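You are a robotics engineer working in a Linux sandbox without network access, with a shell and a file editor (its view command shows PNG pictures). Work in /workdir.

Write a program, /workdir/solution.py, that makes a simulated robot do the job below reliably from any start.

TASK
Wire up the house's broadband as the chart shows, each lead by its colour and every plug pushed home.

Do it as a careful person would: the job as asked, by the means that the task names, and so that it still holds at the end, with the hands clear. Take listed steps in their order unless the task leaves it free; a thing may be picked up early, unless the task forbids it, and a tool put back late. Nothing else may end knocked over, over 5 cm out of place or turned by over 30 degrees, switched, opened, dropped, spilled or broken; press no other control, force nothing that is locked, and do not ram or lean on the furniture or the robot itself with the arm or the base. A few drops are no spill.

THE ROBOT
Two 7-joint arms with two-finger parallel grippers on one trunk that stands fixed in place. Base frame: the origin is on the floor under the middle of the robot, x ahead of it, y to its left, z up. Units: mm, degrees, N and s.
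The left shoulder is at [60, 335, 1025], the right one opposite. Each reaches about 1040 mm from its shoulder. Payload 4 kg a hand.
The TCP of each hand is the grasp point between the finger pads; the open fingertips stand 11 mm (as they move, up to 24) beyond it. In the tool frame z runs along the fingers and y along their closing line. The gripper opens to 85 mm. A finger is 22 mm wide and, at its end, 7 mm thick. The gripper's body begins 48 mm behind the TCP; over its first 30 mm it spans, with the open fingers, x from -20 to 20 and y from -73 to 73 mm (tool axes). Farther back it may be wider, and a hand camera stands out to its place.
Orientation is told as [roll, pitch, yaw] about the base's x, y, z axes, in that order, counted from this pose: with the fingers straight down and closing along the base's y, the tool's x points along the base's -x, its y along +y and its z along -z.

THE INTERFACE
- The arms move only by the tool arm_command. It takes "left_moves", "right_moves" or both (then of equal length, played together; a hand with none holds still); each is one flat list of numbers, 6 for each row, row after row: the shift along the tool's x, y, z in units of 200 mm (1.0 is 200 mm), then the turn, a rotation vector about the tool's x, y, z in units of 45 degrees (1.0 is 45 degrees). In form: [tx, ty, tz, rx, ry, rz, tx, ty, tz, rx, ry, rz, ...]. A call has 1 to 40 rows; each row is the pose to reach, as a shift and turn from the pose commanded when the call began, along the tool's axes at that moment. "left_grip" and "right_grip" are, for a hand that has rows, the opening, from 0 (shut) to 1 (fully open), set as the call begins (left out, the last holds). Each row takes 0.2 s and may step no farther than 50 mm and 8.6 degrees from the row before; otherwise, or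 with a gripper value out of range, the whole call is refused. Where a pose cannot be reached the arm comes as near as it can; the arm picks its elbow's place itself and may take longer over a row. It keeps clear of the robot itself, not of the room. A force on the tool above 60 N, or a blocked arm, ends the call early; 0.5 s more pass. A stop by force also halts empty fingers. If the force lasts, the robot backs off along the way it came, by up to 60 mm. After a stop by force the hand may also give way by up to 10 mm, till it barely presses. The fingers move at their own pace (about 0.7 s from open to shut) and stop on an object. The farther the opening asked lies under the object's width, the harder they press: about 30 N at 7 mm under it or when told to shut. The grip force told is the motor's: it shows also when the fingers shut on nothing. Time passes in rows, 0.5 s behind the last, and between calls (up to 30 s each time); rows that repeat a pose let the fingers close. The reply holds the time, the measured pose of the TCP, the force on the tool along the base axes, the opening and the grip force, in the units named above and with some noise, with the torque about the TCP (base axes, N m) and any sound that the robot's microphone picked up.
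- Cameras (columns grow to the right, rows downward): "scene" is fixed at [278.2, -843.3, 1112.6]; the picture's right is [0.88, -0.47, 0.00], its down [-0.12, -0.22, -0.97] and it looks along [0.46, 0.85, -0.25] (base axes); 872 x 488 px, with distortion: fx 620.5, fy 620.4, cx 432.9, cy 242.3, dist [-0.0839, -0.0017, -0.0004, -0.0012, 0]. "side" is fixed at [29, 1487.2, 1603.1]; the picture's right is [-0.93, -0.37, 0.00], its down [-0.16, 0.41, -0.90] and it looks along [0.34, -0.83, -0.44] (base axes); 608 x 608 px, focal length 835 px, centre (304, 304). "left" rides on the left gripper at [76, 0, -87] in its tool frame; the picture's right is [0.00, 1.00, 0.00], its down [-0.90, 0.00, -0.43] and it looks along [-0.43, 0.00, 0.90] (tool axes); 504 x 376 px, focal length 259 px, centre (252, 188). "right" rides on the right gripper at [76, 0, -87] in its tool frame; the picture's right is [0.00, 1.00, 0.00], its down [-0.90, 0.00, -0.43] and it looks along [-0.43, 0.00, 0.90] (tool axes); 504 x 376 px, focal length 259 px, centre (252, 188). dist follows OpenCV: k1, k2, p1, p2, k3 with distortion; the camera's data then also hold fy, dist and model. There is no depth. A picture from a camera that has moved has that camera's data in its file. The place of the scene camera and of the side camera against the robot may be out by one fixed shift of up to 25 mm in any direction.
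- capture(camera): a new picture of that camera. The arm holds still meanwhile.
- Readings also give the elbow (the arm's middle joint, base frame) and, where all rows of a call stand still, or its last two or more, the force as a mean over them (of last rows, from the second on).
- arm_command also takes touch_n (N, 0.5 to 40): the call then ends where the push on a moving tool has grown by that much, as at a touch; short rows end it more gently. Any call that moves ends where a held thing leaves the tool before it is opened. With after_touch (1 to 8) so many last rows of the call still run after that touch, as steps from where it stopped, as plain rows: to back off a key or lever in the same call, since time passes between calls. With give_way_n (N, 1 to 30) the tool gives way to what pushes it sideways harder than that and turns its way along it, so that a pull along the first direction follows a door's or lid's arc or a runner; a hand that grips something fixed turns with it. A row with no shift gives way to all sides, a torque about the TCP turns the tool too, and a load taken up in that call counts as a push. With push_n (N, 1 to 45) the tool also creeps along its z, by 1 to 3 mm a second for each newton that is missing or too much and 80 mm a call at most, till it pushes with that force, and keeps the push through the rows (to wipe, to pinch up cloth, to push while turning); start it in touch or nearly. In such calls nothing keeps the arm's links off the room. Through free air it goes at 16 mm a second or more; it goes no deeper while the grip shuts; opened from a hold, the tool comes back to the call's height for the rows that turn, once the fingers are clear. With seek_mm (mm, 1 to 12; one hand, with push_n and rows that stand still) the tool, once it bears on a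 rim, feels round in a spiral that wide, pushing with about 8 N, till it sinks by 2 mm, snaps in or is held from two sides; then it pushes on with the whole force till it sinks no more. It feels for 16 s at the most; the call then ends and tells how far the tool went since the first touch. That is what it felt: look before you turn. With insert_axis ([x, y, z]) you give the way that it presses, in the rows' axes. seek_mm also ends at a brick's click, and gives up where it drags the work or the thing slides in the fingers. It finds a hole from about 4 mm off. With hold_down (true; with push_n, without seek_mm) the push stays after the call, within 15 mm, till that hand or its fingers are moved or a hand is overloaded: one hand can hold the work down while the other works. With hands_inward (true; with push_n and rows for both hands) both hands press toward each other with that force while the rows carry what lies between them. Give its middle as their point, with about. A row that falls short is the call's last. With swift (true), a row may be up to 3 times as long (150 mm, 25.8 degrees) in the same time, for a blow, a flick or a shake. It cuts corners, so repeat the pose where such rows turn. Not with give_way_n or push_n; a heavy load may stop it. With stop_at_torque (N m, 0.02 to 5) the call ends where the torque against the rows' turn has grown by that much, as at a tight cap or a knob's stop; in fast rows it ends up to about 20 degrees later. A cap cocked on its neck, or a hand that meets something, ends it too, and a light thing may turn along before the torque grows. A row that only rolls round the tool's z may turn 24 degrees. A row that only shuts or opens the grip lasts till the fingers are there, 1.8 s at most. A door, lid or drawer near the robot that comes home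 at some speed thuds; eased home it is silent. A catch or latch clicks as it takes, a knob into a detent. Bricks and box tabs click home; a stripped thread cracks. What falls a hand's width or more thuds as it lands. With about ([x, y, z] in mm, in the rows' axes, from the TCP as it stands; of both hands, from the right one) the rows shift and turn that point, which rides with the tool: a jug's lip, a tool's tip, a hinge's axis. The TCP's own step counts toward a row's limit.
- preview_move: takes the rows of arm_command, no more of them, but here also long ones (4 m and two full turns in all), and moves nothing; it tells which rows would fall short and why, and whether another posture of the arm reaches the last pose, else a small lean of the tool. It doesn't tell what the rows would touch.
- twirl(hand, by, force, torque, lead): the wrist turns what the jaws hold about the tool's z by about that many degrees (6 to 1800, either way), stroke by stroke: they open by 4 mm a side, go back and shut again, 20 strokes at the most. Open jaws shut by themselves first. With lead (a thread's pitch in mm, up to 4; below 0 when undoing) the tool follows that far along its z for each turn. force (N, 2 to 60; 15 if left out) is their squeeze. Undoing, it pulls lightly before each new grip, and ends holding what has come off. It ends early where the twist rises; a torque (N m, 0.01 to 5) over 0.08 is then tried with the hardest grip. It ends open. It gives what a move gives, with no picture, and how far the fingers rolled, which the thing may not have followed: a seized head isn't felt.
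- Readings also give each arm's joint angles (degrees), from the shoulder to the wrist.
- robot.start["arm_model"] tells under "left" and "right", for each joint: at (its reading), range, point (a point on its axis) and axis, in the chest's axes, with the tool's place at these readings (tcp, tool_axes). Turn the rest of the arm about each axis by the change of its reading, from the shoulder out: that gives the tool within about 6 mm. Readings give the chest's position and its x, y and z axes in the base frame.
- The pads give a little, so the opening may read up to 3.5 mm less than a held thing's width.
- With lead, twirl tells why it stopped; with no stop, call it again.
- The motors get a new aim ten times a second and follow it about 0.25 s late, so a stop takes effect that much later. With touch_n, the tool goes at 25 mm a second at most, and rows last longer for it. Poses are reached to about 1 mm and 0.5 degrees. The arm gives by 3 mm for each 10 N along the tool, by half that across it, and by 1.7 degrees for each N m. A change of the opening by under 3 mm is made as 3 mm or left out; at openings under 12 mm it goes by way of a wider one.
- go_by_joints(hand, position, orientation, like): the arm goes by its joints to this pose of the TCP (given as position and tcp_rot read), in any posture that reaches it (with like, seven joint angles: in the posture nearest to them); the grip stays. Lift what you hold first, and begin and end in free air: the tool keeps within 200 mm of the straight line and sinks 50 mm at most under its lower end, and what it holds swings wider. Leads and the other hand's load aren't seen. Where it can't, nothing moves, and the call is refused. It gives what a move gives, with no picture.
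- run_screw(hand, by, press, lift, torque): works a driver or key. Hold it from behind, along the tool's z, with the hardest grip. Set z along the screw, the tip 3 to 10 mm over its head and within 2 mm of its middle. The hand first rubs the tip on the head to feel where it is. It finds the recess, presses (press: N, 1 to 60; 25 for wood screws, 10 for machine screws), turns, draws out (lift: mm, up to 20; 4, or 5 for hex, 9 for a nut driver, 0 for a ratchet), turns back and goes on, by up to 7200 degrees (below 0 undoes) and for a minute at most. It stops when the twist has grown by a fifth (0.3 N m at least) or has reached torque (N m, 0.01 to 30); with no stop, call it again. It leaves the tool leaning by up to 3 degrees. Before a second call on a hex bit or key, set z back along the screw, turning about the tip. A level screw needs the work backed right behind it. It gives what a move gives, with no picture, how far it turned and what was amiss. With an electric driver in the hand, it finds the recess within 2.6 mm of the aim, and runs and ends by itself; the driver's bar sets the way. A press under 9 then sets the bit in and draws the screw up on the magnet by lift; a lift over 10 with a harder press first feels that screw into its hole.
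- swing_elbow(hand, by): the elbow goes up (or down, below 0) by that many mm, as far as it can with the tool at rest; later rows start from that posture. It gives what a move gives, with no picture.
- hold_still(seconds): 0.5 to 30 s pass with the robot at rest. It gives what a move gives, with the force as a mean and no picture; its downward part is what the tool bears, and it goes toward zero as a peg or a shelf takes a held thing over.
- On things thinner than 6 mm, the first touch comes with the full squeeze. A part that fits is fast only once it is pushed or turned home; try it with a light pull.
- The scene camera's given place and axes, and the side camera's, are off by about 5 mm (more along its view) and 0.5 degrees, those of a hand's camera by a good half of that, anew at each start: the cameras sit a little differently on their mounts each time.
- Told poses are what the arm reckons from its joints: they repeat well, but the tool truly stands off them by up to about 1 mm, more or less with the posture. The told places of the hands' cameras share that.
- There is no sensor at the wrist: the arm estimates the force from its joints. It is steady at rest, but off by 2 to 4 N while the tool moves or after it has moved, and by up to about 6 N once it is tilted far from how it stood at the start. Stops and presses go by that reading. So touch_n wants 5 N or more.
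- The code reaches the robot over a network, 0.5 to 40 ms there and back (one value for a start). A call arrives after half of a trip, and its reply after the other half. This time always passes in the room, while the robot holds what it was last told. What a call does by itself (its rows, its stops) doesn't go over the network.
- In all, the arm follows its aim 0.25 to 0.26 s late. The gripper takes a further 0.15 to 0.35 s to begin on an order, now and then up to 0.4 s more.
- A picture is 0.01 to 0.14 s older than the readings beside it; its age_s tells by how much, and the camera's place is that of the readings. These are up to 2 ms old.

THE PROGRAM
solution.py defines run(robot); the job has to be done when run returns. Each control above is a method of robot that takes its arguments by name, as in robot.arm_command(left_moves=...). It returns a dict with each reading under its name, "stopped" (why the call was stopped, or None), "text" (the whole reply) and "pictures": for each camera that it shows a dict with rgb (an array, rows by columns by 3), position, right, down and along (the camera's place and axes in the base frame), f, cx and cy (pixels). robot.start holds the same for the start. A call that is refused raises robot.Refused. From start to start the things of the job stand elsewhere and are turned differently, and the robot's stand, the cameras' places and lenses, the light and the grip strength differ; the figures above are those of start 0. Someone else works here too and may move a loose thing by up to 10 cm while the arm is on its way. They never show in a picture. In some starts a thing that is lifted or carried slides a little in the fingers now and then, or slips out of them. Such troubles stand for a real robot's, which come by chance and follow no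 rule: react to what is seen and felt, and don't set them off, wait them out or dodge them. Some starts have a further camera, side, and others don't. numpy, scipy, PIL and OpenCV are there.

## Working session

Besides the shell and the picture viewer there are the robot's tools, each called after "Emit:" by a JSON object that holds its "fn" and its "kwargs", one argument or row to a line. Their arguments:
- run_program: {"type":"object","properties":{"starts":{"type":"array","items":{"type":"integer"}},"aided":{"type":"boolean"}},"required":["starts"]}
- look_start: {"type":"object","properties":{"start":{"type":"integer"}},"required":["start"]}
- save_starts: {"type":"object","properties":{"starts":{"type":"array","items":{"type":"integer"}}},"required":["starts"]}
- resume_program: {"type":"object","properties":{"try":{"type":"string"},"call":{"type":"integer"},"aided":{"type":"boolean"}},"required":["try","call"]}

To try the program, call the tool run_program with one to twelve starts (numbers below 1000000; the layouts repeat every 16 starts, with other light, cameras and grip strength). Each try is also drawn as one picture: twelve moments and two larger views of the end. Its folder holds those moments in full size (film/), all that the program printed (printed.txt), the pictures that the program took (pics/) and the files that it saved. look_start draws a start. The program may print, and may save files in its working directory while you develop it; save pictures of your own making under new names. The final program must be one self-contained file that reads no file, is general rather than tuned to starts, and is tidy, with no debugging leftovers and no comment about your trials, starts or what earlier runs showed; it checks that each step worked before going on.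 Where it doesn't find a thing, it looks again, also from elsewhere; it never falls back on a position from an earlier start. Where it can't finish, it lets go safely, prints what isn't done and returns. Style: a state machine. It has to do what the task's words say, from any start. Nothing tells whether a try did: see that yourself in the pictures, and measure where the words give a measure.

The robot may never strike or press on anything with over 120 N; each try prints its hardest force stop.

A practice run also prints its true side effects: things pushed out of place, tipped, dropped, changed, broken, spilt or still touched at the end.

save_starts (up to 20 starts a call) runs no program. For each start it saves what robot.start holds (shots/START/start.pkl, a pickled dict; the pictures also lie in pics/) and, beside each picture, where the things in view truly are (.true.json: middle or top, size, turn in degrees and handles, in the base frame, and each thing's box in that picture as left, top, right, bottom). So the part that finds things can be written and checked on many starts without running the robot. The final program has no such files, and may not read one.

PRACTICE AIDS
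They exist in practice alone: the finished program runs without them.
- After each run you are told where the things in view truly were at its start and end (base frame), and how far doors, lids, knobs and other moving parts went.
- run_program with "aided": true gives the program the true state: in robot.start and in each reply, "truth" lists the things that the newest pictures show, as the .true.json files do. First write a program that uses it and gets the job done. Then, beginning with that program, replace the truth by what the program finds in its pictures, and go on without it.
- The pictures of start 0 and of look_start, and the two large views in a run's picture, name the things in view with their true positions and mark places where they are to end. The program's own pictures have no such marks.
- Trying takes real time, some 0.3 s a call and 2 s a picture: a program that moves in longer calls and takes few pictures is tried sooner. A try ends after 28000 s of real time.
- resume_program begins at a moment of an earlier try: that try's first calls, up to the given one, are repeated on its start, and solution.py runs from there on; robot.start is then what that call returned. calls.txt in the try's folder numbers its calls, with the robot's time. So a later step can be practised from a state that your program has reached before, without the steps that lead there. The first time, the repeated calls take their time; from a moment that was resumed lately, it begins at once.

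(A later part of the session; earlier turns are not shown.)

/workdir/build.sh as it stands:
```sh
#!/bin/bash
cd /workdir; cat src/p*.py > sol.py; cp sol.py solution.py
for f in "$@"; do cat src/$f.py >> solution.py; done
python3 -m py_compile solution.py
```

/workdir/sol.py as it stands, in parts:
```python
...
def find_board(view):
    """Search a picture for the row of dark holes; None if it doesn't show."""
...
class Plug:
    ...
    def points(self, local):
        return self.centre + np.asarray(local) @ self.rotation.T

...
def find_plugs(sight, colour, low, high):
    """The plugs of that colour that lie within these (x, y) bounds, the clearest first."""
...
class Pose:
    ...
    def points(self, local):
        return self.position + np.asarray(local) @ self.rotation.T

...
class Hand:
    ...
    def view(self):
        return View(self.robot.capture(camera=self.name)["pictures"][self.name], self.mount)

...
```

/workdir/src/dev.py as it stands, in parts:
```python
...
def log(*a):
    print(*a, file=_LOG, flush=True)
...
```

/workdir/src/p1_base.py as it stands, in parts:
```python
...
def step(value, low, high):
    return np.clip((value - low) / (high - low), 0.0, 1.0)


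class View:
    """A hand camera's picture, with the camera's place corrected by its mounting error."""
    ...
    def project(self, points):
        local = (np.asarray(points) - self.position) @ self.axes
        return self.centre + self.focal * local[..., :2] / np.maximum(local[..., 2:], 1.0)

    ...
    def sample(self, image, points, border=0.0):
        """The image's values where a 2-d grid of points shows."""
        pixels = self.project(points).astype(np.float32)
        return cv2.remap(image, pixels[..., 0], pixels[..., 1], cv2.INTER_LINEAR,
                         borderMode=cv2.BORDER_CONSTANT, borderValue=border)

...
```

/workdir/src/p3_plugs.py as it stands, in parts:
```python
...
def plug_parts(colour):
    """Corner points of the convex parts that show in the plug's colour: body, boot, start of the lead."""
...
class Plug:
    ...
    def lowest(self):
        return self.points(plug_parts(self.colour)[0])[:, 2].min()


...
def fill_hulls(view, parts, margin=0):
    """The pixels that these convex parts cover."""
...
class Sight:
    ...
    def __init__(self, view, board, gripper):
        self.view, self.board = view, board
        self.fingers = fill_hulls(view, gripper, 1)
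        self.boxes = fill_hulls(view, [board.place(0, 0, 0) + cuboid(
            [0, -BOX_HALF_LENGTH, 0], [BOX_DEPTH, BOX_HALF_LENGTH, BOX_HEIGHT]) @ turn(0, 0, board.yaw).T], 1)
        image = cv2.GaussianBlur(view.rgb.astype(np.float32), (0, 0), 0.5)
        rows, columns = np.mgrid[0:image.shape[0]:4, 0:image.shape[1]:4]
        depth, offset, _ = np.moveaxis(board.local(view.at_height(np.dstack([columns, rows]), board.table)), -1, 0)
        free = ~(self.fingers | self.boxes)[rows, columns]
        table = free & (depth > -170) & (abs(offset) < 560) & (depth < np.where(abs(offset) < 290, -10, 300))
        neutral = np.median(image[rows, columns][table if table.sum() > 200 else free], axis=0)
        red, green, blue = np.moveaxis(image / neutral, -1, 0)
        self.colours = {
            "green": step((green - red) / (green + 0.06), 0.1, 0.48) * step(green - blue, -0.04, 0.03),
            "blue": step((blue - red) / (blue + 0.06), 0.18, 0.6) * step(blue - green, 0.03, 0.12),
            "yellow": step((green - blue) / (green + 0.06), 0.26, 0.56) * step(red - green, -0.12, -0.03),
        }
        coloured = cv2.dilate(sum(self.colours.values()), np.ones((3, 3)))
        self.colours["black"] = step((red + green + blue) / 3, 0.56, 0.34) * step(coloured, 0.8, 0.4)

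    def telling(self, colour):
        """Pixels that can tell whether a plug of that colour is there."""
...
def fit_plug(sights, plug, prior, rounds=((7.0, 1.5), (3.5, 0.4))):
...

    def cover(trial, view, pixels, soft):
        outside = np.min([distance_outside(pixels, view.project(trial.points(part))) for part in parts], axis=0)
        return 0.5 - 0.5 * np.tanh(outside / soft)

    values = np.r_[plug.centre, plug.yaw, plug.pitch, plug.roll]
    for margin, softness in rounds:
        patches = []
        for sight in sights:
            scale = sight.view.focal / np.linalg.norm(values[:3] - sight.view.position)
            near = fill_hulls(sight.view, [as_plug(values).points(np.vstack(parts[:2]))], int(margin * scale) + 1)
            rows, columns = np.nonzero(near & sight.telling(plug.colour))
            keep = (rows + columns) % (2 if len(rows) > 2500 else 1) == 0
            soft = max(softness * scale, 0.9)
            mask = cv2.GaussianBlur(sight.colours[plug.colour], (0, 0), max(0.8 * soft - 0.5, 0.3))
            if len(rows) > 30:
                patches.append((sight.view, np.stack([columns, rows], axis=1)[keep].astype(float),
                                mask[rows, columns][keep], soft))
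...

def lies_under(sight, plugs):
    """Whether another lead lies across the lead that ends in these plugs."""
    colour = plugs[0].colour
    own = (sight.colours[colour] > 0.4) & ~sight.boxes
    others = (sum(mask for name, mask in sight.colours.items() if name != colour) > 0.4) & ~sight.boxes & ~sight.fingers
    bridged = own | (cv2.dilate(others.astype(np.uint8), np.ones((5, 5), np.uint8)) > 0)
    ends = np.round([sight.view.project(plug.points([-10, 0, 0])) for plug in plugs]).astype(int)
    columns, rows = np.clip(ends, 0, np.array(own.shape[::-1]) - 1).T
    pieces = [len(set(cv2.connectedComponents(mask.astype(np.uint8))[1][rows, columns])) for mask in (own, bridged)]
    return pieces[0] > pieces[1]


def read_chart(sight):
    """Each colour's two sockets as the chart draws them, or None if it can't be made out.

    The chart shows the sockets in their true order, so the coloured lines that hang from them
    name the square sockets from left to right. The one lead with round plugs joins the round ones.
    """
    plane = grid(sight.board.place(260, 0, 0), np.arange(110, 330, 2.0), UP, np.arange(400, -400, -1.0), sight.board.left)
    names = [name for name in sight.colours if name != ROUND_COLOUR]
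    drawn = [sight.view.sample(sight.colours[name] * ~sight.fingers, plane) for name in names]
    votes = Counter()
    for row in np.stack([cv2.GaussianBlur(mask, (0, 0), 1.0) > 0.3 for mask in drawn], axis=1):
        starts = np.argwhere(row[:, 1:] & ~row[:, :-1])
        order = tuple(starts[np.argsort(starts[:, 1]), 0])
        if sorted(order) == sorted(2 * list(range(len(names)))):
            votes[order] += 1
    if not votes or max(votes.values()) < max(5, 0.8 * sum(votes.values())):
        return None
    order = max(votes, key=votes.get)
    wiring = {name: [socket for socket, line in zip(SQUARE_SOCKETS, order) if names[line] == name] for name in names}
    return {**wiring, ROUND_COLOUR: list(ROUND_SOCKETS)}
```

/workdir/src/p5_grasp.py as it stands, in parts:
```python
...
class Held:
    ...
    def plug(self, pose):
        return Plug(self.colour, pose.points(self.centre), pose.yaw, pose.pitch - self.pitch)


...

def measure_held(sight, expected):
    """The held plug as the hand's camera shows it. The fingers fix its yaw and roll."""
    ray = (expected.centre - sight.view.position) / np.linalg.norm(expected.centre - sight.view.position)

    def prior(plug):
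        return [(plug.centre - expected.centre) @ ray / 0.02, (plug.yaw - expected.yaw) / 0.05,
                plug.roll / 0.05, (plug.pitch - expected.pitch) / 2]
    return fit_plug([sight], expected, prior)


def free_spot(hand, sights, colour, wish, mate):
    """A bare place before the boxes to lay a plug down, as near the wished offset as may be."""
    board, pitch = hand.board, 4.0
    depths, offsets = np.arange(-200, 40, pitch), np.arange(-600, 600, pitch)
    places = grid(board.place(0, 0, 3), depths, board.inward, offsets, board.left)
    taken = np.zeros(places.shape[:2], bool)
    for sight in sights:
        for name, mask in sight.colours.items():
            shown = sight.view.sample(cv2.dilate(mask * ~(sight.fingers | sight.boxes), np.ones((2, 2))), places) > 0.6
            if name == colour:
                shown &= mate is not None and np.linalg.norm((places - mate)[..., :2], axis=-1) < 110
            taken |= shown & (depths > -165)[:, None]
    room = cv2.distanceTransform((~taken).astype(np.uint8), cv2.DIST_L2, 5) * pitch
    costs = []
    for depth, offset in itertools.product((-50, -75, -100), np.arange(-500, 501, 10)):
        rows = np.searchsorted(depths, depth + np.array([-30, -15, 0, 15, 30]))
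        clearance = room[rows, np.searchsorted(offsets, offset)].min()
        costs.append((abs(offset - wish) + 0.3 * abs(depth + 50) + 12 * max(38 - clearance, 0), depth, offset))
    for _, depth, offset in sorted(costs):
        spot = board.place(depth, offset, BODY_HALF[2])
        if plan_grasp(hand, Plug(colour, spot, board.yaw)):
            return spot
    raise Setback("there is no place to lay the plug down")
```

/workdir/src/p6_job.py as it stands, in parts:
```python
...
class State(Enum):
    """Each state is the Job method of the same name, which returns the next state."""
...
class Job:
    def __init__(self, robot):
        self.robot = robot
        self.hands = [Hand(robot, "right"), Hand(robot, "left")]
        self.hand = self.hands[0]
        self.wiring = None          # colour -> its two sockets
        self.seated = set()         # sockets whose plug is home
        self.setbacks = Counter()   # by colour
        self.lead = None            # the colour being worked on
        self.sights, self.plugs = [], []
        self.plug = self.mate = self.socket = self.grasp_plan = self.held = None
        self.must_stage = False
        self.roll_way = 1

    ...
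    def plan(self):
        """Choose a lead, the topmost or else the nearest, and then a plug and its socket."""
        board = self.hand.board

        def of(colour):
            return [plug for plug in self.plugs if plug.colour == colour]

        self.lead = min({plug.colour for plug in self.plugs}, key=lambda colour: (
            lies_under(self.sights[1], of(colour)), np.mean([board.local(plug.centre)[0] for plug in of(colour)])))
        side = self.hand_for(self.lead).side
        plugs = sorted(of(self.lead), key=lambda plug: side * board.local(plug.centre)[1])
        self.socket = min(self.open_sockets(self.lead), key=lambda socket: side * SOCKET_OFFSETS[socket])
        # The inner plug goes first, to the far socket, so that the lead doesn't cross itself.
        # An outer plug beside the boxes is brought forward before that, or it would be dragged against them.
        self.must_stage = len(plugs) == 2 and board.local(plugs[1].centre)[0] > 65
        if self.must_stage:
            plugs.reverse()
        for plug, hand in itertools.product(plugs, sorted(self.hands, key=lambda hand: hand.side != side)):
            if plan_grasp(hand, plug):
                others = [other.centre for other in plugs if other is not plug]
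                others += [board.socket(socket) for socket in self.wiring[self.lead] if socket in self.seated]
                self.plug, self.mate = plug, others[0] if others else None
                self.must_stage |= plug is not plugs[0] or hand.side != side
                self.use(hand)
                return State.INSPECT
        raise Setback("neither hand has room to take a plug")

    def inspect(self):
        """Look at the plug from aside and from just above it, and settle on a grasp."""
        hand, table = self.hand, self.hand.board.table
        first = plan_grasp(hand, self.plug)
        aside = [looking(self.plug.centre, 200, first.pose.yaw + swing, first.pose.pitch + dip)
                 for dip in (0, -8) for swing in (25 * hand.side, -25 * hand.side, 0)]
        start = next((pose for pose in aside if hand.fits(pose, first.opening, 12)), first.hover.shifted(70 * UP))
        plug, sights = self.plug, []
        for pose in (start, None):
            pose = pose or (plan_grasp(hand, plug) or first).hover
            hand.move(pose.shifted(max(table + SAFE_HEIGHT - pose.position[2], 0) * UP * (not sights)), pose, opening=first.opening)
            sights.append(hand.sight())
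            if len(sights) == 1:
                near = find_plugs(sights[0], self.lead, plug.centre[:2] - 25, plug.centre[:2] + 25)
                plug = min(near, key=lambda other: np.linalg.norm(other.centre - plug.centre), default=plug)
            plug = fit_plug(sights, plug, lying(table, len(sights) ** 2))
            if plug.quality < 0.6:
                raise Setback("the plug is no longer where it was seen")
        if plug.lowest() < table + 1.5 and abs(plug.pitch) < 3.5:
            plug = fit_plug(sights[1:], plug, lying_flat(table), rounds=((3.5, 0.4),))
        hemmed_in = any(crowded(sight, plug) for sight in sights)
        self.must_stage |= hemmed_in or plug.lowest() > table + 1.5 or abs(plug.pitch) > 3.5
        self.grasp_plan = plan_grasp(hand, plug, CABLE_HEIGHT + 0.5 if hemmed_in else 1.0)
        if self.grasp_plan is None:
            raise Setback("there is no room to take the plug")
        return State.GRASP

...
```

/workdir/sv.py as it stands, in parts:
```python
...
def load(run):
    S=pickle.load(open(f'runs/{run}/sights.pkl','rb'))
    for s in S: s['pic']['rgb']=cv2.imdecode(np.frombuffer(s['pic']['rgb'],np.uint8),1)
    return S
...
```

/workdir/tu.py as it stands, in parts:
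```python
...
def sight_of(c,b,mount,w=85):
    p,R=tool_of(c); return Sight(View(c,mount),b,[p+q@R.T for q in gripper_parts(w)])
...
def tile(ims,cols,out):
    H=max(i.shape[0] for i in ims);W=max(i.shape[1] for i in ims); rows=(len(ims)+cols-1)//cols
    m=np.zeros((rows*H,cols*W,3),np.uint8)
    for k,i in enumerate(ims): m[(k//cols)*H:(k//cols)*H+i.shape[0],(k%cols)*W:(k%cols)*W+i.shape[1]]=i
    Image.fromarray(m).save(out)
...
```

```bash
cd /workdir
python3 - <<'EOF'
from sv import *
ims=[]
for r,h in ((1,'left'),(1,'right'),(5,'left'),(9,'left'),(14,'right'),(6,'right')):
    f=sorted(glob.glob(f'runs/006_start{r}/pics/0*_{h}.png'))
    b=find_board(View(vis.load(f[3]))); si=sight_of(vis.load(f[1]),b,np.zeros(6))
    a,c=('yellow','black') if h=='left' else ('green','blue')
    P=find_plugs(si,a,*(b.middle[:2]+np.array([[-215,-660],[340,660]])))[:2]+find_plugs(si,c,*(b.middle[:2]+np.array([[-215,-660],[340,660]])))[:2]
    u,v=si.view.project(np.mean([p.points([-60,0,0]) for p in P],0)).astype(int)
    m=np.dstack([si.colours[a],si.colours[c],si.colours['black'] if h=='right' else 0*si.colours[a]])
    for im in (si.view.rgb,(m*255).astype(np.uint8)):
        ims.append(cv2.resize(im[max(v-70,0):v+70,u-70:u+70][::-1,::-1],None,fx=3,fy=3,interpolation=cv2.INTER_NEAREST))
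tile(ims,4,'view/a.png')
EOF
```

```text
(no output)
```

View /workdir/view/a.png

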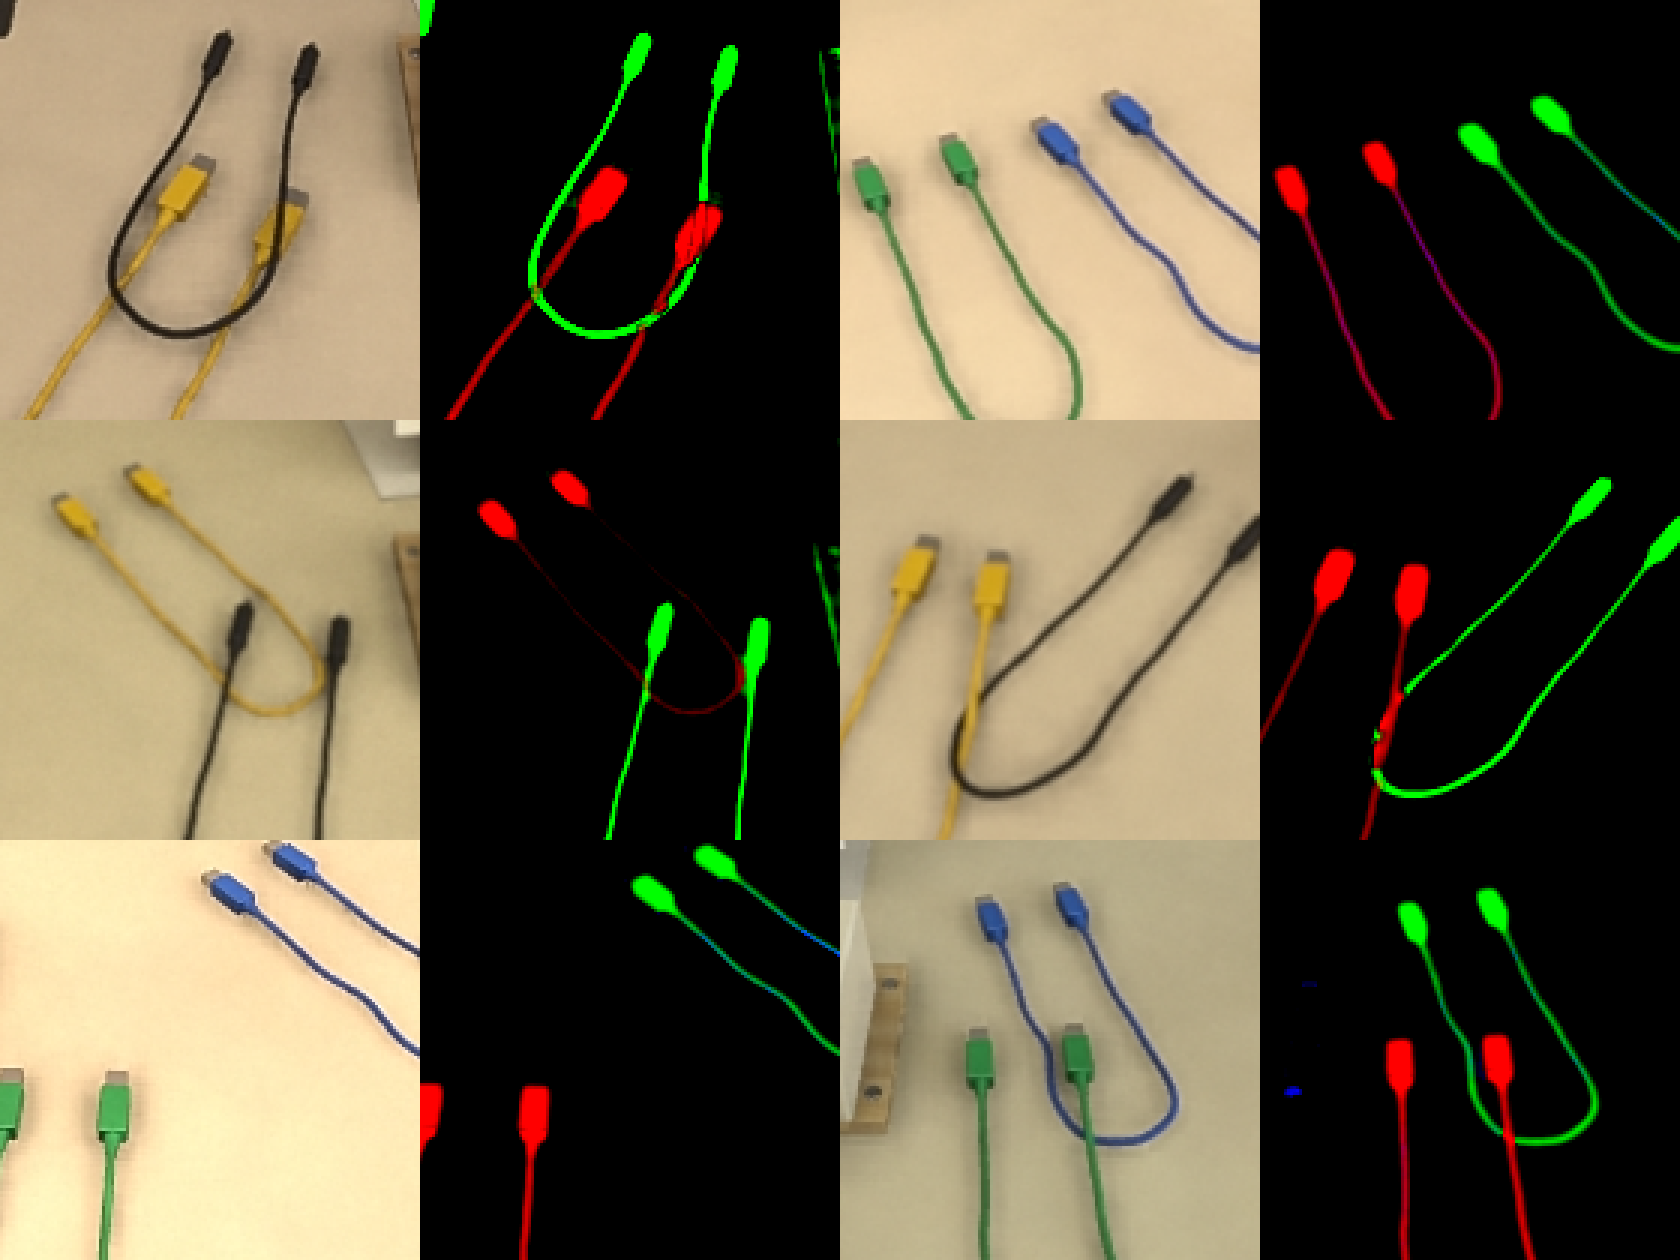

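```bash
cd /workdir && python3 - <<'EOF'
import re
p='src/p3_plugs.py'; s=open(p).read()
a=s.index("def lies_under"); b=s.index("def read_chart")
s=s[:a]+s[b:]
s=s.replace('''step(coloured, 0.8, 0.4)
''','''step(coloured, 0.8, 0.4)
        self.clutter = (np.min([red, green, blue], axis=0) < 0.66) & ~(self.fingers | self.boxes)
''')
open(p,'w').write(s)
p='src/p5_grasp.py'; s=open(p).read()
s=s.replace('''def measure_held(''','''def covered(sight, plug):
    """Whether another lead lies across the plug."""
    inside = cv2.erode(fill_hulls(sight.view, [plug.points(part) for part in plug_parts(plug.colour)[:2]]).astype(np.uint8),
                       np.ones((5, 5), np.uint8)).astype(bool) & ~sight.fingers
    others = np.max([mask for name, mask in sight.colours.items() if name != plug.colour], axis=0)
    return (inside & (others > 0.5)).sum() > 0.06 * inside.sum()


def measure_held(''')
a=s.index("    for sight in sights:\n        for name, mask"); b=s.index("    room = ")
s=s[:a]+'''    comes_along = np.linalg.norm((places - mate)[..., :2], axis=-1) > 110 if mate is not None else True
    for sight in sights:
        own = sight.view.sample(cv2.dilate(sight.colours[colour], np.ones((7, 7))), places) > 0.25
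        shown = sight.view.sample(cv2.dilate(sight.clutter.astype(np.float32), np.ones((2, 2))), places) > 0.5
        taken |= shown & ~(own & comes_along) & ((depths > -165) & (depths < -8))[:, None]
'''+s[b:]
s=s.replace("depth + np.array([-30, -15, 0, 15, 30]))","depth + np.array([-30, -15, 0, 15]))")
open(p,'w').write(s)
p='src/p6_job.py'; s=open(p).read()
s=s.replace("lies_under(self.sights[1], of(colour)), np.mean","colour in self.buried, np.mean")
s=s.replace("""        self.lead = None            # the colour being worked on
""","""        self.buried = set()         # colours seen under another lead
        self.lead = None            # the colour being worked on
""")
s=s.replace("""        if plug.lowest() < table + 1.5 and abs""","""        if self.lead not in self.buried and all(covered(sight, plug) for sight in sights):
            self.buried.add(self.lead)
            self.lead = None
            return State.SURVEY
        if plug.lowest() < table + 1.5 and abs""")
open(p,'w').write(s)
EOF
./build.sh dev && echo ok
```

```text
ok
```

Emit:
{"fn": "run_program", "kwargs": {
  "starts": [7,2,3],
  "aided": true
}}

```text
start 7: the program ran to its end; ended at 1947 s after 1315 calls; force stops 0; side effects: none; picture: runs/008_start7/film.png
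truly, at the start (base frame, mm): yellow lead middle [760.0, 317.0, 743.0]; yellow plug middle [857.0, 382.0, 746.0], turned -58.0 degrees; yellow plug middle [888.0, 333.0, 746.0], turned -58.0 degrees; black lead middle [522.0, 306.0, 742.0]; black plug middle [626.0, 370.0, 746.0], turned -73.0 degrees; black plug middle [643.0, 315.0, 746.0], turned -73.0 degrees; blue lead middle [761.0, -404.0, 743.0]; blue plug middle [841.0, -304.0, 746.0], turned -62.0 degrees; blue plug middle [868.0, -356.0, 746.0], turned -62.0 degrees; green lead middle [567.0, -382.0, 743.0]; green plug middle [685.0, -343.0, 746.0], turned -85.0 degrees; green plug middle [690.0, -401.0, 746.0], turned -85.0 degrees
truly, at the end (base frame, mm): yellow lead middle [558.0, 131.0, 768.0]; yellow plug middle [666.0, 226.0, 788.0], turned -90.0 degrees; yellow plug middle [666.0, 23.0, 788.0], turned -90.0 degrees; black lead middle [556.0, 108.0, 764.0]; black plug middle [665.0, 73.0, 787.0], turned -91.0 degrees; black plug middle [665.0, 145.0, 788.0], turned -90.0 degrees; blue lead middle [546.0, -93.0, 779.0]; blue plug middle [636.0, -185.0, 748.0], turned -15.0 degrees; blue plug middle [666.0, -28.0, 788.0], turned -88.0 degrees; green lead middle [550.0, -107.0, 760.0]; green plug middle [666.0, -77.0, 788.0], turned -90.0 degrees; green plug middle [666.0, -152.0, 788.0], turned -92.0 degrees
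to ROUTER 12 V
grasp (blue): the right hand ended 4 mm off its aim (stopped in row 5 (right hand): the force on the tool changed by as much as was asked; the commanded pose now lies on the row's line, as far along as the tool got)
set_down (blue): the right hand ended 7 mm off its aim (None)
grasp (blue): the right hand ended 3 mm off its aim (stopped in row 5 (right hand): the force on the tool changed by as much as was asked; the commanded pose now lies on the row's line, as far along as the tool got)
grasp (blue): the right hand ended 5 mm off its aim (stopped in row 5 (right hand): the force on the tool changed by as much as was asked; the commanded pose now lies on the row's line, as far along as the tool got)
grasp (blue): the right hand ended 5 mm off its aim (stopped in row 5 (right hand): the force on the tool changed by as much as was asked; the commanded pose now lies on the row's line, as far along as the tool got)
grasp (blue): the right hand ended 5 mm off its aim (stopped in row 5 (right hand): the force on the tool changed by as much as was asked; the commanded pose now lies on the row's line, as far along as the tool got)
grasp (blue): the right hand ended 5 mm off its aim (stopped in row 5 (right hand): the force on the tool changed by as much as was asked; the commanded pose now lies on the row's line, as far along as the tool got)
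grasp (blue): the right hand ended 5 mm off its aim (stopped in row 5 (right hand): the force on the tool changed by as much as was asked; the commanded pose now lies on the row's line, as far along as the tool got)
grasp (blue): the right hand ended 4 mm off its aim (stopped in row 5 (right hand): the force on the tool changed by as much as was asked; the commanded pose now lies on the row's line, as far along as the tool got)
grasp (blue): the right hand ended 4 mm off its aim (stopped in row 5 (right hand): the force on the tool changed by as much as was asked; the commanded pose now lies on the row's line, as far along as the tool got)
grasp (blue): the right hand ended 5 mm off its aim (stopped in row 5 (right hand): the force on the tool changed by as much as was asked; the commanded pose now lies on the row's line, as far along as the tool got)
grasp (blue): the right hand ended 5 mm off its aim (stopped in row 5 (right hand): the force on the tool changed by as much as was asked; the commanded pose now lies on the row's line, as far along as the tool got)
not done: the blue plug isn't home in UPSTAIRS

start 2: the program ran to its end; ended at 1387 s after 991 calls; force stops 0; side effects: none; picture: runs/008_start2/film.png
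truly, at the start (base frame, mm): yellow lead middle [606.0, 356.0, 743.0]; yellow plug middle [715.0, 417.0, 746.0], turned -74.0 degrees; yellow plug middle [731.0, 361.0, 746.0], turned -74.0 degrees; black lead middle [661.0, 206.0, 743.0]; black plug middle [747.0, 294.0, 746.0], turned -58.0 degrees; black plug middle [778.0, 245.0, 746.0], turned -58.0 degrees; blue lead middle [742.0, -617.0, 743.0]; blue plug middle [826.0, -525.0, 746.0], turned -56.0 degrees; blue plug middle [858.0, -574.0, 746.0], turned -56.0 degrees; green lead middle [593.0, -478.0, 743.0]; green plug middle [712.0, -443.0, 746.0], turned -87.0 degrees; green plug middle [714.0, -501.0, 746.0], turned -88.0 degrees
truly, at the end (base frame, mm): yellow lead middle [558.0, 24.0, 764.0]; yellow plug middle [666.0, 125.0, 788.0], turned -88.0 degrees; yellow plug middle [666.0, -77.0, 788.0], turned -92.0 degrees; black lead middle [549.0, 7.0, 764.0]; black plug middle [665.0, 45.0, 788.0], turned -90.0 degrees; black plug middle [664.0, -27.0, 787.0], turned -91.0 degrees; blue lead middle [557.0, -226.0, 767.0]; blue plug middle [666.0, -127.0, 788.0], turned -90.0 degrees; blue plug middle [666.0, -324.0, 788.0], turned -90.0 degrees; green lead middle [550.0, -214.0, 761.0]; green plug middle [666.0, -177.0, 788.0], turned -90.0 degrees; green plug middle [666.0, -252.0, 788.0], turned -90.0 degrees
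green: LAN 2 to DOWNSTAIRS
blue: LAN 1 to UPSTAIRS
yellow: LINE to WAN
black: POWER 12 V to ROUTER 12 V
all plugs are home

start 3: the program ran to its end; ended at 1160 s after 811 calls; force stops 0; side effects: none; picture: runs/008_start3/film.png
truly, at the start (base frame, mm): yellow lead middle [747.0, 454.0, 743.0]; yellow plug middle [871.0, 442.0, 746.0], turned -109.0 degrees; yellow plug middle [852.0, 387.0, 746.0], turned -109.0 degrees; black lead middle [629.0, 364.0, 743.0]; black plug middle [751.0, 374.0, 746.0], turned -99.0 degrees; black plug middle [742.0, 317.0, 746.0], turned -99.0 degrees; blue lead middle [733.0, -404.0, 743.0]; blue plug middle [847.0, -345.0, 746.0], turned -99.0 degrees; blue plug middle [838.0, -402.0, 746.0], turned -99.0 degrees; green lead middle [566.0, -364.0, 743.0]; green plug middle [685.0, -329.0, 746.0], turned -87.0 degrees; green plug middle [688.0, -387.0, 746.0], turned -87.0 degrees
truly, at the end (base frame, mm): yellow lead middle [528.0, 409.0, 743.0]; yellow plug middle [635.0, 444.0, 746.0], turned -89.0 degrees; yellow plug middle [657.0, 423.0, 746.0], turned -76.0 degrees; black lead middle [556.0, 106.0, 767.0]; black plug middle [665.0, 73.0, 788.0], turned -91.0 degrees; black plug middle [664.0, 145.0, 789.0], turned -89.0 degrees; blue lead middle [561.0, -141.0, 767.0]; blue plug middle [666.0, -27.0, 788.0], turned -90.0 degrees; blue plug middle [666.0, -224.0, 788.0], turned -90.0 degrees; green lead middle [550.0, -114.0, 761.0]; green plug middle [666.0, -77.0, 788.0], turned -90.0 degrees; green plug middle [666.0, -152.0, 788.0], turned -90.0 degrees
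ine, as far along as the tool got)
grasp (yellow): the left hand ended 8 mm off its aim (stopped in row 5 (left hand): the force on the tool changed by as much as was asked; the commanded pose now lies on the row's line, as far along as the tool got)
grasp (yellow): the left hand ended 8 mm off its aim (stopped in row 5 (left hand): the force on the tool changed by as much as was asked; the commanded pose now lies on the row's line, as far along as the tool got)
grasp (yellow): the left hand ended 8 mm off its aim (stopped in row 5 (left hand): the force on the tool changed by as much as was asked; the commanded pose now lies on the row's line, as far along as the tool got)
grasp (yellow): the left hand ended 8 mm off its aim (stopped in row 5 (left hand): the force on the tool changed by as much as was asked; the commanded pose now lies on the row's line, as far along as the tool got)
grasp (yellow): the left hand ended 8 mm off its aim (stopped in row 5 (left hand): the force on the tool changed by as much as was asked; the commanded pose now lies on the row's line, as far along as the tool got)
grasp (yellow): the left hand ended 8 mm off its aim (stopped in row 5 (left hand): the force on the tool changed by as much as was asked; the commanded pose now lies on the row's line, as far along as the tool got)
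grasp (yellow): the left hand ended 8 mm off its aim (stopped in row 5 (left hand): the force on the tool changed by as much as was asked; the commanded pose now lies on the row's line, as far along as the tool got)
grasp (yellow): the left hand ended 8 mm off its aim (stopped in row 5 (left hand): the force on the tool changed by as much as was asked; the commanded pose now lies on the row's line, as far along as the tool got)
grasp (yellow): the left hand ended 8 mm off its aim (stopped in row 5 (left hand): the force on the tool changed by as much as was asked; the commanded pose now lies on the row's line, as far along as the tool got)
grasp (yellow): the left hand ended 8 mm off its aim (stopped in row 5 (left hand): the force on the tool changed by as much as was asked; the commanded pose now lies on the row's line, as far along as the tool got)
grasp (yellow): the left hand ended 8 mm off its aim (stopped in row 5 (left hand): the force on the tool changed by as much as was asked; the commanded pose now lies on the row's line, as far along as the tool got)
not done: the yellow plug isn't home in LINE
not done: the yellow plug isn't home in WAN
```

```bash
cd /workdir
cat > lg.sh <<'EOF'
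#!/bin/bash
# brief log
grep -E "^(STATE (grasp|set_down|recover)|SETBACK|HELD|INS|HOME|VERIFY|real|Traceback|NOTE)" runs/$1/log.txt | sed -e 's/np.float64//g; s/array//g; s/stopped in row/row/; s/the force on the tool changed.*/touch/' | cut -c1-${2:-130}
EOF
chmod +x lg.sh; ./lg.sh 008_start2 | head -120
```

```text
STATE grasp (call 37) ('yellow', 3, ([728.4, 361.2, 745.4]), 17, '')
HELD yellow [-0.  -0.2 -0. ] -0.0 0.96
INS yellow 0 0 short 9.5
INS yellow 0 1.5 short 9.7
INS yellow 0 -1.5 short 11.7
INS yellow 1.5 0 short 7.2
HOME yellow short 0.5 [10.8  0.4 -0.6]
STATE grasp (call 75) ('yellow', 0, ([532.8, 116.6, 746.1]), 61, '')
HELD yellow [ 0.1 -0.3  0.1] -0.4 0.94
INS yellow 0 0 short 9.0
INS yellow 0 1.5 short 6.1
HOME yellow short 0.2 [ 9.1  0.1 -0.2]
STATE grasp (call 108) ('black', 2, ([747.2, 294.4, 745.5]), 32, 'stage')
STATE set_down (call 114) 
STATE grasp (call 127) ('black', 2, ([673.7, 244.3, 745.6]), 14, 'stage')
STATE set_down (call 130) 
STATE grasp (call 144) ('black', 2, ([633.2, 179.6, 745.5]), -1, 'stage')
STATE set_down (call 148) 
STATE grasp (call 161) ('black', 2, ([631.5, -20. , 745.6]), 341, 'stage')
STATE set_down (call 164) 
STATE grasp (call 178) ('black', 2, ([631.7, -19.4, 745.5]), 343, 'stage')
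STATE set_down (call 184) 
STATE grasp (call 197) ('black', 2, ([632.6, -18.8, 745.5]), 344, 'stage')
STATE set_down (call 200) 
STATE grasp (call 214) ('black', 2, ([631.9, -19.6, 745.6]), 343, 'stage')
STATE set_down (call 217) 
STATE grasp (call 231) ('black', 2, ([632.1, -19. , 745.5]), 344, 'stage')
STATE set_down (call 234) 
STATE grasp (call 248) ('black', 2, ([631.9, -19.3, 745.5]), 344, 'stage')
STATE set_down (call 251) 
STATE grasp (call 265) ('black', 2, ([631.9, -19.7, 745.6]), 345, 'stage')
STATE set_down (call 268) 
STATE grasp (call 282) ('black', 2, ([630.7, -17.3, 745.6]), 346, 'stage')
STATE set_down (call 287) 
STATE grasp (call 300) ('black', 2, ([631.5, -18.3, 745.6]), 345, 'stage')
STATE set_down (call 303) 
STATE grasp (call 316) ('black', 2, ([631. , -18.5, 745.5]), 346, 'stage')
STATE set_down (call 319) 
STATE grasp (call 333) ('black', 2, ([631.3, -18.7, 745.5]), 346, 'stage')
STATE set_down (call 338) 
STATE grasp (call 351) ('black', 2, ([630.7, -18.2, 745.5]), 347, 'stage')
STATE set_down (call 357) 
STATE grasp (call 371) ('black', 2, ([630.2, -18.3, 745.6]), 346, 'stage')
STATE set_down (call 374) 
STATE grasp (call 388) ('black', 2, ([631.5, -18.4, 745.4]), 347, 'stage')
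STATE set_down (call 391) 
STATE grasp (call 405) ('black', 2, ([632. , -17.9, 745.5]), 347, 'stage')
STATE set_down (call 409) 
STATE grasp (call 423) ('black', 2, ([629.7, -19.6, 745.5]), 346, 'stage')
STATE set_down (call 426) 
STATE grasp (call 439) ('black', 2, ([632.6, -18.7, 745.6]), 347, 'stage')
STATE set_down (call 442) 
STATE grasp (call 456) ('black', 2, ([631.6, -19.1, 745.5]), 347, 'stage')
STATE set_down (call 459) 
STATE grasp (call 473) ('black', 2, ([631.8, -18.2, 745.4]), 348, 'stage')
STATE set_down (call 476) 
STATE grasp (call 489) ('black', 2, ([630.6, -17.9, 745.6]), 347, 'stage')
STATE set_down (call 492) 
STATE grasp (call 506) ('black', 2, ([631.4, -18.7, 745.5]), 347, 'stage')
STATE set_down (call 509) 
STATE grasp (call 523) ('black', 2, ([632.5, -18.7, 745.5]), 348, 'stage')
STATE set_down (call 527) 
STATE grasp (call 540) ('black', 2, ([631.1, -18.6, 745.5]), 348, 'stage')
STATE set_down (call 545) 
STATE grasp (call 559) ('black', 2, ([632.6, -19.3, 745.4]), 348, 'stage')
STATE set_down (call 563) 
STATE grasp (call 576) ('black', 2, ([630.7, -18.2, 745.5]), 348, 'stage')
STATE set_down (call 579) 
STATE grasp (call 593) ('black', 2, ([631.6, -17.9, 745.4]), 349, 'stage')
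STATE set_down (call 597) 
STATE grasp (call 611) ('black', 2, ([631.7, -18.7, 745.5]), 348, 'stage')
STATE set_down (call 616) 
STATE grasp (call 630) ('black', 2, ([631.3, -18.1, 745.5]), 348, '')
HELD black [0.5 0.1 0.3] -3.0 0.96
INS black 0 0 short 3.9
HOME black short -0.2 [5.9 0.2 0. ]
STATE grasp (call 657) ('black', 1, ([600.3, 173.7, 745.6]), 40, 'stage')
STATE set_down (call 661) 
STATE grasp (call 674) ('black', 1, ([636.5,  34.1, 745.4]), 363, 'stage')
STATE set_down (call 680) 
STATE grasp (call 694) ('black', 1, ([604.2, 171.1, 745.6]), 39, 'stage')
STATE set_down (call 697) 
STATE grasp (call 711) ('black', 1, ([636.6,  33.7, 745.4]), 3, 'stage')
STATE set_down (call 714) 
STATE grasp (call 728) ('black', 1, ([602. , 169.2, 745.7]), 39, 'stage')
STATE set_down (call 731) 
STATE grasp (call 745) ('black', 1, ([637.1,  33.9, 745.4]), 362, 'stage')
STATE set_down (call 749) 
STATE grasp (call 762) ('black', 1, ([604.8, 170. , 745.6]), 39, 'stage')
STATE set_down (call 765) 
STATE grasp (call 779) ('black', 1, ([636.7,  34.2, 745.4]), 363, 'stage')
STATE set_down (call 783) 
STATE grasp (call 797) ('black', 1, ([603.7, 170.9, 745.6]), 39, 'stage')
STATE set_down (call 800) 
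STATE grasp (call 814) ('black', 1, ([636.5,  34.2, 745.4]), 362, '')
HELD black [ 0.5 -0.2  0.4] -3.7 0.96
INS black 0 0 short 7.6
INS black 0 1.5 short 5.1
HOME black short -1.1 [ 8.8  0.3 -0.4]
STATE grasp (call 845) ('green', 5, ([ 711.1, -443.4,  747.5]), 2, '')
HELD green [0.3 0.3 0.2] 1.6 0.9
INS green 0 0 short 6.1
HOME green short 0.2 [ 6.6 -0.4  0. ]
STATE grasp (call 872) ('green', 6, ([ 562.2, -357.7,  748. ]), 316, '')
HELD green [0.2 0.5 0.1] 1.9 0.87
INS green 0 0 short 6.3
HOME green short 0.4 [ 6.6 -0.  -0.2]
STATE grasp (call 901) ('blue', 4, ([ 825.6, -526.3,  747.1]), 30, 'stage')
STATE set_down (call 904) 
STATE grasp (call 917) ('blue', 4, ([ 628.7, -528.7,  747.8]), -1, '')
HELD blue [0.3 0.5 0.2] 0.7 0.94
INS blue 0 0 short 6.3
HOME blue short 1.0 [ 7.2 -0.1  0. ]
STATE grasp (call 944) ('blue', 7, ([ 543.9, -314.9,  746.8]), 310, '')
HELD blue [ 0.2 -0.3  0.2] 1.3 0.93
INS blue 0 0 short 9.7
INS blue 0 1.5 short 6.9
HOME blue short -0.1 [10.5 -0.  -0.1]
VERIFY green 5 1.0
VERIFY green 6 1.0
```

View /workdir/runs/008_start2/film.png

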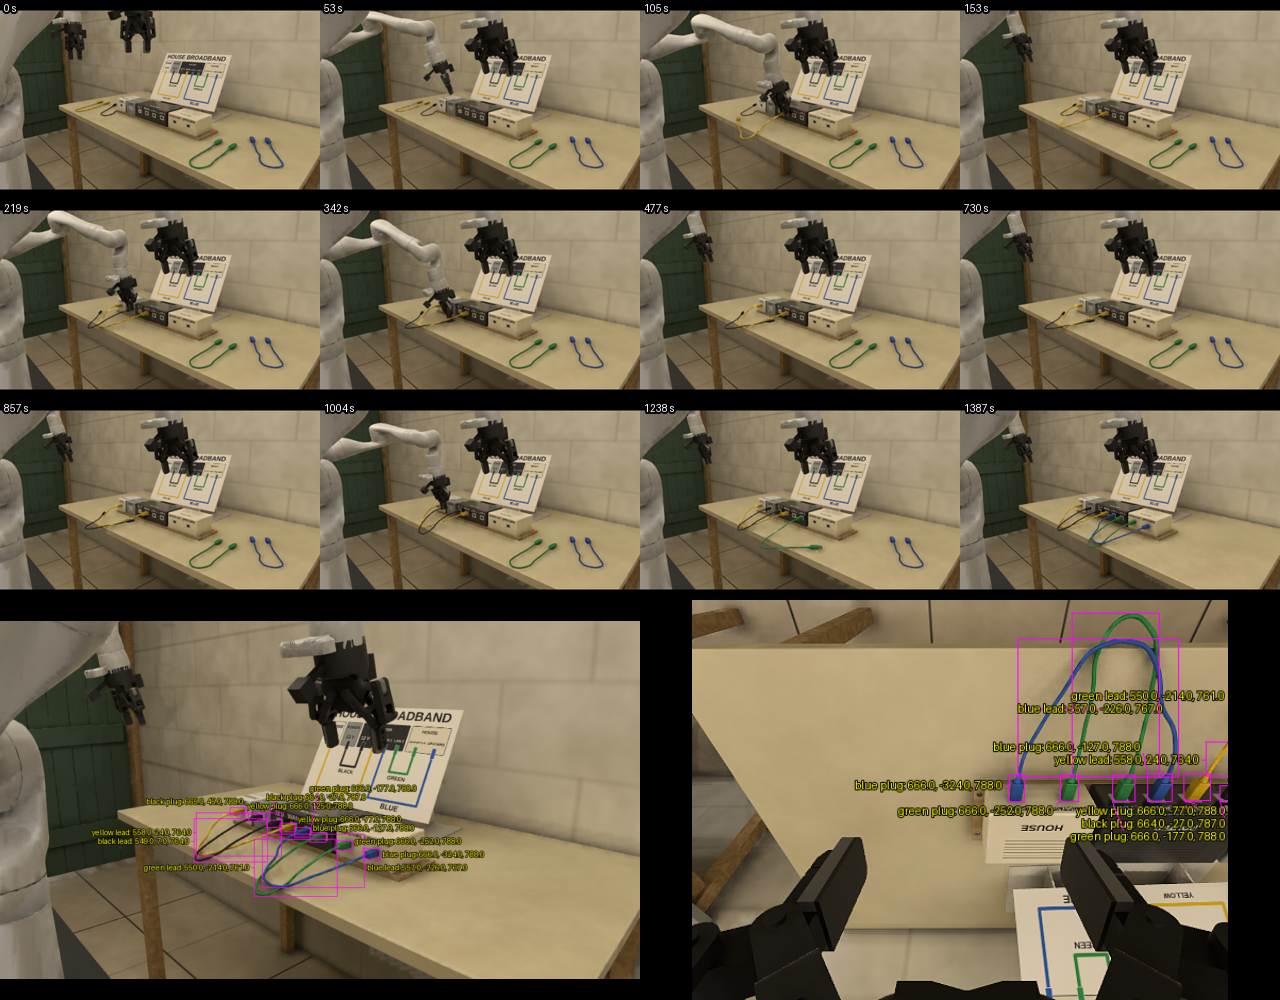

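```bash
cd /workdir && L=runs/008_start2/log.txt; c() { sed -e 's/np.float64//g; s/array//g; s/stopped in row/row/; s/the force on the tool changed[^[]*/touch/; s/ j\[[^]]*\]//; s/ j / /' | grep -v "pic#" | cut -c1-170; }; awk '/STATE inspect \(call 3[0-9]\)/,/STATE release/' $L | c | head -70; echo; awk '/STATE grasp \(call 161\)/,/STATE grasp \(call 178\)/' $L | c; tail -1 $L
```

```text
STATE inspect (call 33) ('yellow', 3, ([728.4, 361.2, 745.4]), 17, '')
   [70.2] l n8 [718.7 352.5 851. ] y42.2 p-15.7 l-0.2 F[-0.5 -1.2 -1.5] w36.0   
      fit[15] yellow [728.7 360.  746.7] y16.8 p-0.8 r9.2 q0.94 | true [731.0, 361.0, 746.0] y16 t90 h13
      fit[15] yellow [728.7 360.  746.7] y16.8 p-0.8 r9.2 q0.94 | true [731.0, 361.0, 746.0] y16 t90 h13
   [71.8] l n5 [722.2 358.4 812.2] y16.6 p-16.3 l0.3 F[-1.3 -1.4  0.1] w36.0   
      fit[15, 16] yellow [729.  360.4 745.7] y16.7 p-1.0 r4.4 q0.92 | true [731.0, 361.0, 746.0] y16 t90 h13
      fit[16] yellow [729.1 360.2 745.4] y16.1 p-0.0 r-0.0 q0.94 | true [731.0, 361.0, 746.0] y16 t90 h13
STATE grasp (call 37) ('yellow', 3, ([728.4, 361.2, 745.4]), 17, '')
   [72.8] l n2 [723.3 357.9 787.3] y16.2 p-15.8 l0.1 F[-2.6  0.1  0.7] w36.0   
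   [74.3] l n5 [722.2 358.3 766.2] y16.2 p-16.1 l-0.4 F[-0.8 -1.4 -0.8] w36.0 {'touch_n': 7}  
   [75.8] l n2 [722.3 358.3 766.2] y16.2 p-16.1 l-0.4 F[-1.  -1.8 -0.9] w16.0   
STATE carry (call 40) 
   [83.0] l n29 [588.8 -78.2 839.3] y0.1 p-2.1 l0.1 F[-1.2  0.4 -0.4] w16.0   
      fit[17] yellow [590.6 -78.4 817.4] y0.1 p14.0 r-0.0 q0.96 | true [592.0, -78.0, 818.0] y0 t76 h26
HELD yellow [-0.  -0.2 -0. ] -0.0 0.96
STATE insert (call 42) 
   [85.3] l n5 [639.1 -77.8 808.9] y0.3 p-16.0 l-0.1 F[-0.7 -1.3  0.9] w16.0   
   [86.0] l n1 [643.5 -77.7 808.1] y-0.2 p-16.0 l-0.1 F[ 0.4 -1.4 -0.5] w16.0   
   [86.8] l n1 [642.3 -77.7 807.4] y0.2 p-16.4 l0.3 F[ 1.5 -1.1  0. ] w16.0   
   [87.5] l n1 [642.4 -77.6 807.2] y0.3 p-16.0 l-0.1 F[-0.3 -1.8 -0.5] w16.0   
   [88.2] l n1 [642.5 -77.5 808.1] y-0.2 p-16.0 l-0.1 F[-0.3 -2.4 -0.1] w16.0   
   [90.0] l n8 [649.  -77.5 807.9] y-0.2 p-15.7 l0.0 F[ 1.4 -0.8 -1.7] w16.0 {'touch_n': 8} row 6 (left hand): touch
INS yellow 0 0 short 9.5
   [90.8] l n1 [642.4 -77.5 809.4] y-0.1 p-16.4 l0.0 F[-0.5 -0.2 -1. ] w16.0   
   [92.6] l n8 [648.8 -77.7 808.1] y-0.1 p-15.9 l0.2 F[-0.3 -1.5 -2.4] w16.0 {'touch_n': 8} row 6 (left hand): touch
INS yellow 0 1.5 short 9.7
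   [93.3] l n1 [642.5 -77.7 807.1] y0.3 p-16.3 l-0.2 F[ 0.7 -2.1  0.1] w16.0   
   [94.0] l n1 [642.5 -77.6 805.8] y-0.1 p-16.3 l-0.2 F[-0.3 -2.  -0.1] w16.0   
   [94.7] l n1 [642.4 -77.5 806.5] y0.5 p-15.9 l0.2 F[-0.7 -2.9 -1.2] w16.0   
   [95.4] l n1 [643.3 -78.2 806.8] y-0.1 p-16.3 l-0.2 F[-1.6 -2.1 -1.4] w16.0   
   [96.8] l n8 [646.8 -77.6 807.1] y-0.0 p-16.3 l-0.1 F[-1.  -0.5 -0.2] w16.0 {'touch_n': 8} row 5 (left hand): touch
INS yellow 0 -1.5 short 11.7
   [97.8] l n1 [642.5 -76.1 807.4] y-0.1 p-16.0 l0.2 F[-0.2 -1.9 -1.3] w16.0   
   [99.7] l n8 [651.3 -77.5 807.2] y-0.2 p-16.2 l0.1 F[ 2.6 -0.4 -1.9] w16.0 {'touch_n': 8} row 7 (left hand): touch
INS yellow 1.5 0 short 7.2
   [100.4] l n1 [651.3 -77.5 807.3] y-0.2 p-16.0 l0.1 F[-1.8  0.1 -0.3] w16.0   
   [101.1] l n1 [651.4 -77.6 807.5] y-0.1 p-15.7 l0.3 F[-7.6  2.7  0.9] w16.0   
   [101.8] l n1 [652.  -77.6 807.5] y-0.2 p-15.5 l0.3 F[-11.2   3.3   1.2] w16.0   
   [102.5] l n1 [652.6 -77.6 807.6] y-0.2 p-15.4 l0.5 F[-13.8   4.5   2.5] w16.0   
   [103.2] l n1 [653.7 -77.8 807.8] y-0.2 p-15.2 l0.5 F[-16.3   4.2   3.4] w16.0   
   [103.9] l n1 [653.8 -77.8 808. ] y-0.1 p-15.0 l0.6 F[-20.9   6.2   4.7] w16.0   
   [104.6] l n1 [658.  -77.9 807.8] y-0.2 p-15.1 l0.5 F[-17.4   4.2   3.6] w16.0   ['heard: snap']
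HOME yellow short 0.5 [10.8  0.4 -0.6]
STATE release (call 64) 

STATE grasp (call 161) ('black', 2, ([631.5, -20. , 745.6]), 341, 'stage')
   [238.4] l n2 [623.5 -18.  788.5] y-19.4 p-15.9 l0.1 F[-0.6 -0.5 -0.7] w35.6   
   [239.9] l n5 [623.6 -18.7 767.2] y-19.8 p-15.9 l0.1 F[-0.3 -1.1  0.1] w35.6 {'touch_n': 7}  
   [241.8] l n2 [623.7 -18.6 768. ] y-19.8 p-15.9 l0.1 F[-0.9 -1.   0.2] w12.7   
STATE set_down (call 164) 
   [244.1] l n9 [625.1 -19.5 821.3] y-0.1 p-10.7 l-0.4 F[-0.9 -1.3 -0.7] w12.7   
   [245.0] l n2 [624.9 -19.7 797.2] y0.2 p-10.7 l0.2 F[ 0.4 -1.  -1. ] w12.7   
   [247.1] l n8 [625.6 -19.6 769.8] y0.2 p-10.8 l0.1 F[-1.6 -0.8  1.8] w12.7 {'touch_n': 6}  
STATE release (call 167) 
   [248.1] l n2 [625.7 -19.6 769.9] y0.2 p-10.7 l0.1 F[-1.  -1.  -0.2] w12.7   
   [249.6] l n2 [625.6 -19.6 771. ] y0.2 p-10.7 l0.1 F[-1.3 -1.1 -0.3] w25.6   
   [250.8] l n3 [621.6 -19.5 794.7] y0.2 p-10.7 l0.1 F[-1.2 -0.2 -2.4] w25.6   
STATE survey (call 170) 
   [253.5] l n7 [508.8  38.9 999. ] y0.1 p-8.1 l-0.1 F[-1.2 -3.   1.1] w84.8   
      fit[39] black [601.4 203.  745.6] y47.0 p-0.8 r1.1 q0.84 | true [601.0, 202.0, 747.0] y47 t90 h13
      fit[39] black [631.7 -19.4 745.5] y342.7 p-0.5 r-0.7 q0.83 | true [631.0, -19.0, 746.0] y-17 t90 h13
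      fit[39] black [ 468.2 -200.1  746.4] y102.2 p3.3 r0.7 q0.57 | true [631.0, -19.0, 746.0] y-17 t90 h13
   [256.8] l n11 [ 519.8  400.8 1020.4] y-0.1 p-14.7 l-0.3 F[ 1.3 -2.5  0.3] w84.8   
      fit[40] black [601.8 202.7 745.5] y47.2 p-0.7 r-2.7 q0.79 | true [601.0, 202.0, 747.0] y47 t90 h13
      fit[40] black [780.1 180.3 745.6] y-0.6 p1.2 r0.4 q0.47 | true [601.0, 202.0, 747.0] y47 t90 h13
      fit[40] black [482.5 103.6 745.9] y214.9 p-1.8 r-0.2 q0.52 | true [601.0, 202.0, 747.0] y47 t90 h13
      fit[40] black [695.6 176.5 745.7] y186.6 p-1.4 r2.7 q0.50 | true [601.0, 202.0, 747.0] y47 t90 h13
STATE plan (call 174) 
STATE inspect (call 174) ('black', 2, ([631.7, -19.4, 745.5]), 343, '')
   [261.4] l n13 [620.3 -19.2 847.7] y7.8 p-16.3 l0.4 F[-1.1  0.  -1.7] w35.6   
      fit[41] black [630.9 -20.  746.9] y341.9 p-4.1 r2.3 q0.89 | true [631.0, -19.0, 746.0] y-17 t90 h13
      fit[41] black [630.9 -20.  746.9] y341.9 p-4.1 r2.4 q0.89 | true [631.0, -19.0, 746.0] y-17 t90 h13
   [263.1] l n5 [624.2 -18.1 812.5] y-18.2 p-15.8 l-0.1 F[ 0.  -1.5  0. ] w35.6   
      fit[41, 42] black [631.1 -19.7 746.6] y342.6 p-4.6 r5.2 q0.88 | true [631.0, -19.0, 746.0] y-17 t90 h13
STATE grasp (call 178) ('black', 2, ([631.7, -19.4, 745.5]), 343, 'stage')
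real 3900.8714125156403
```

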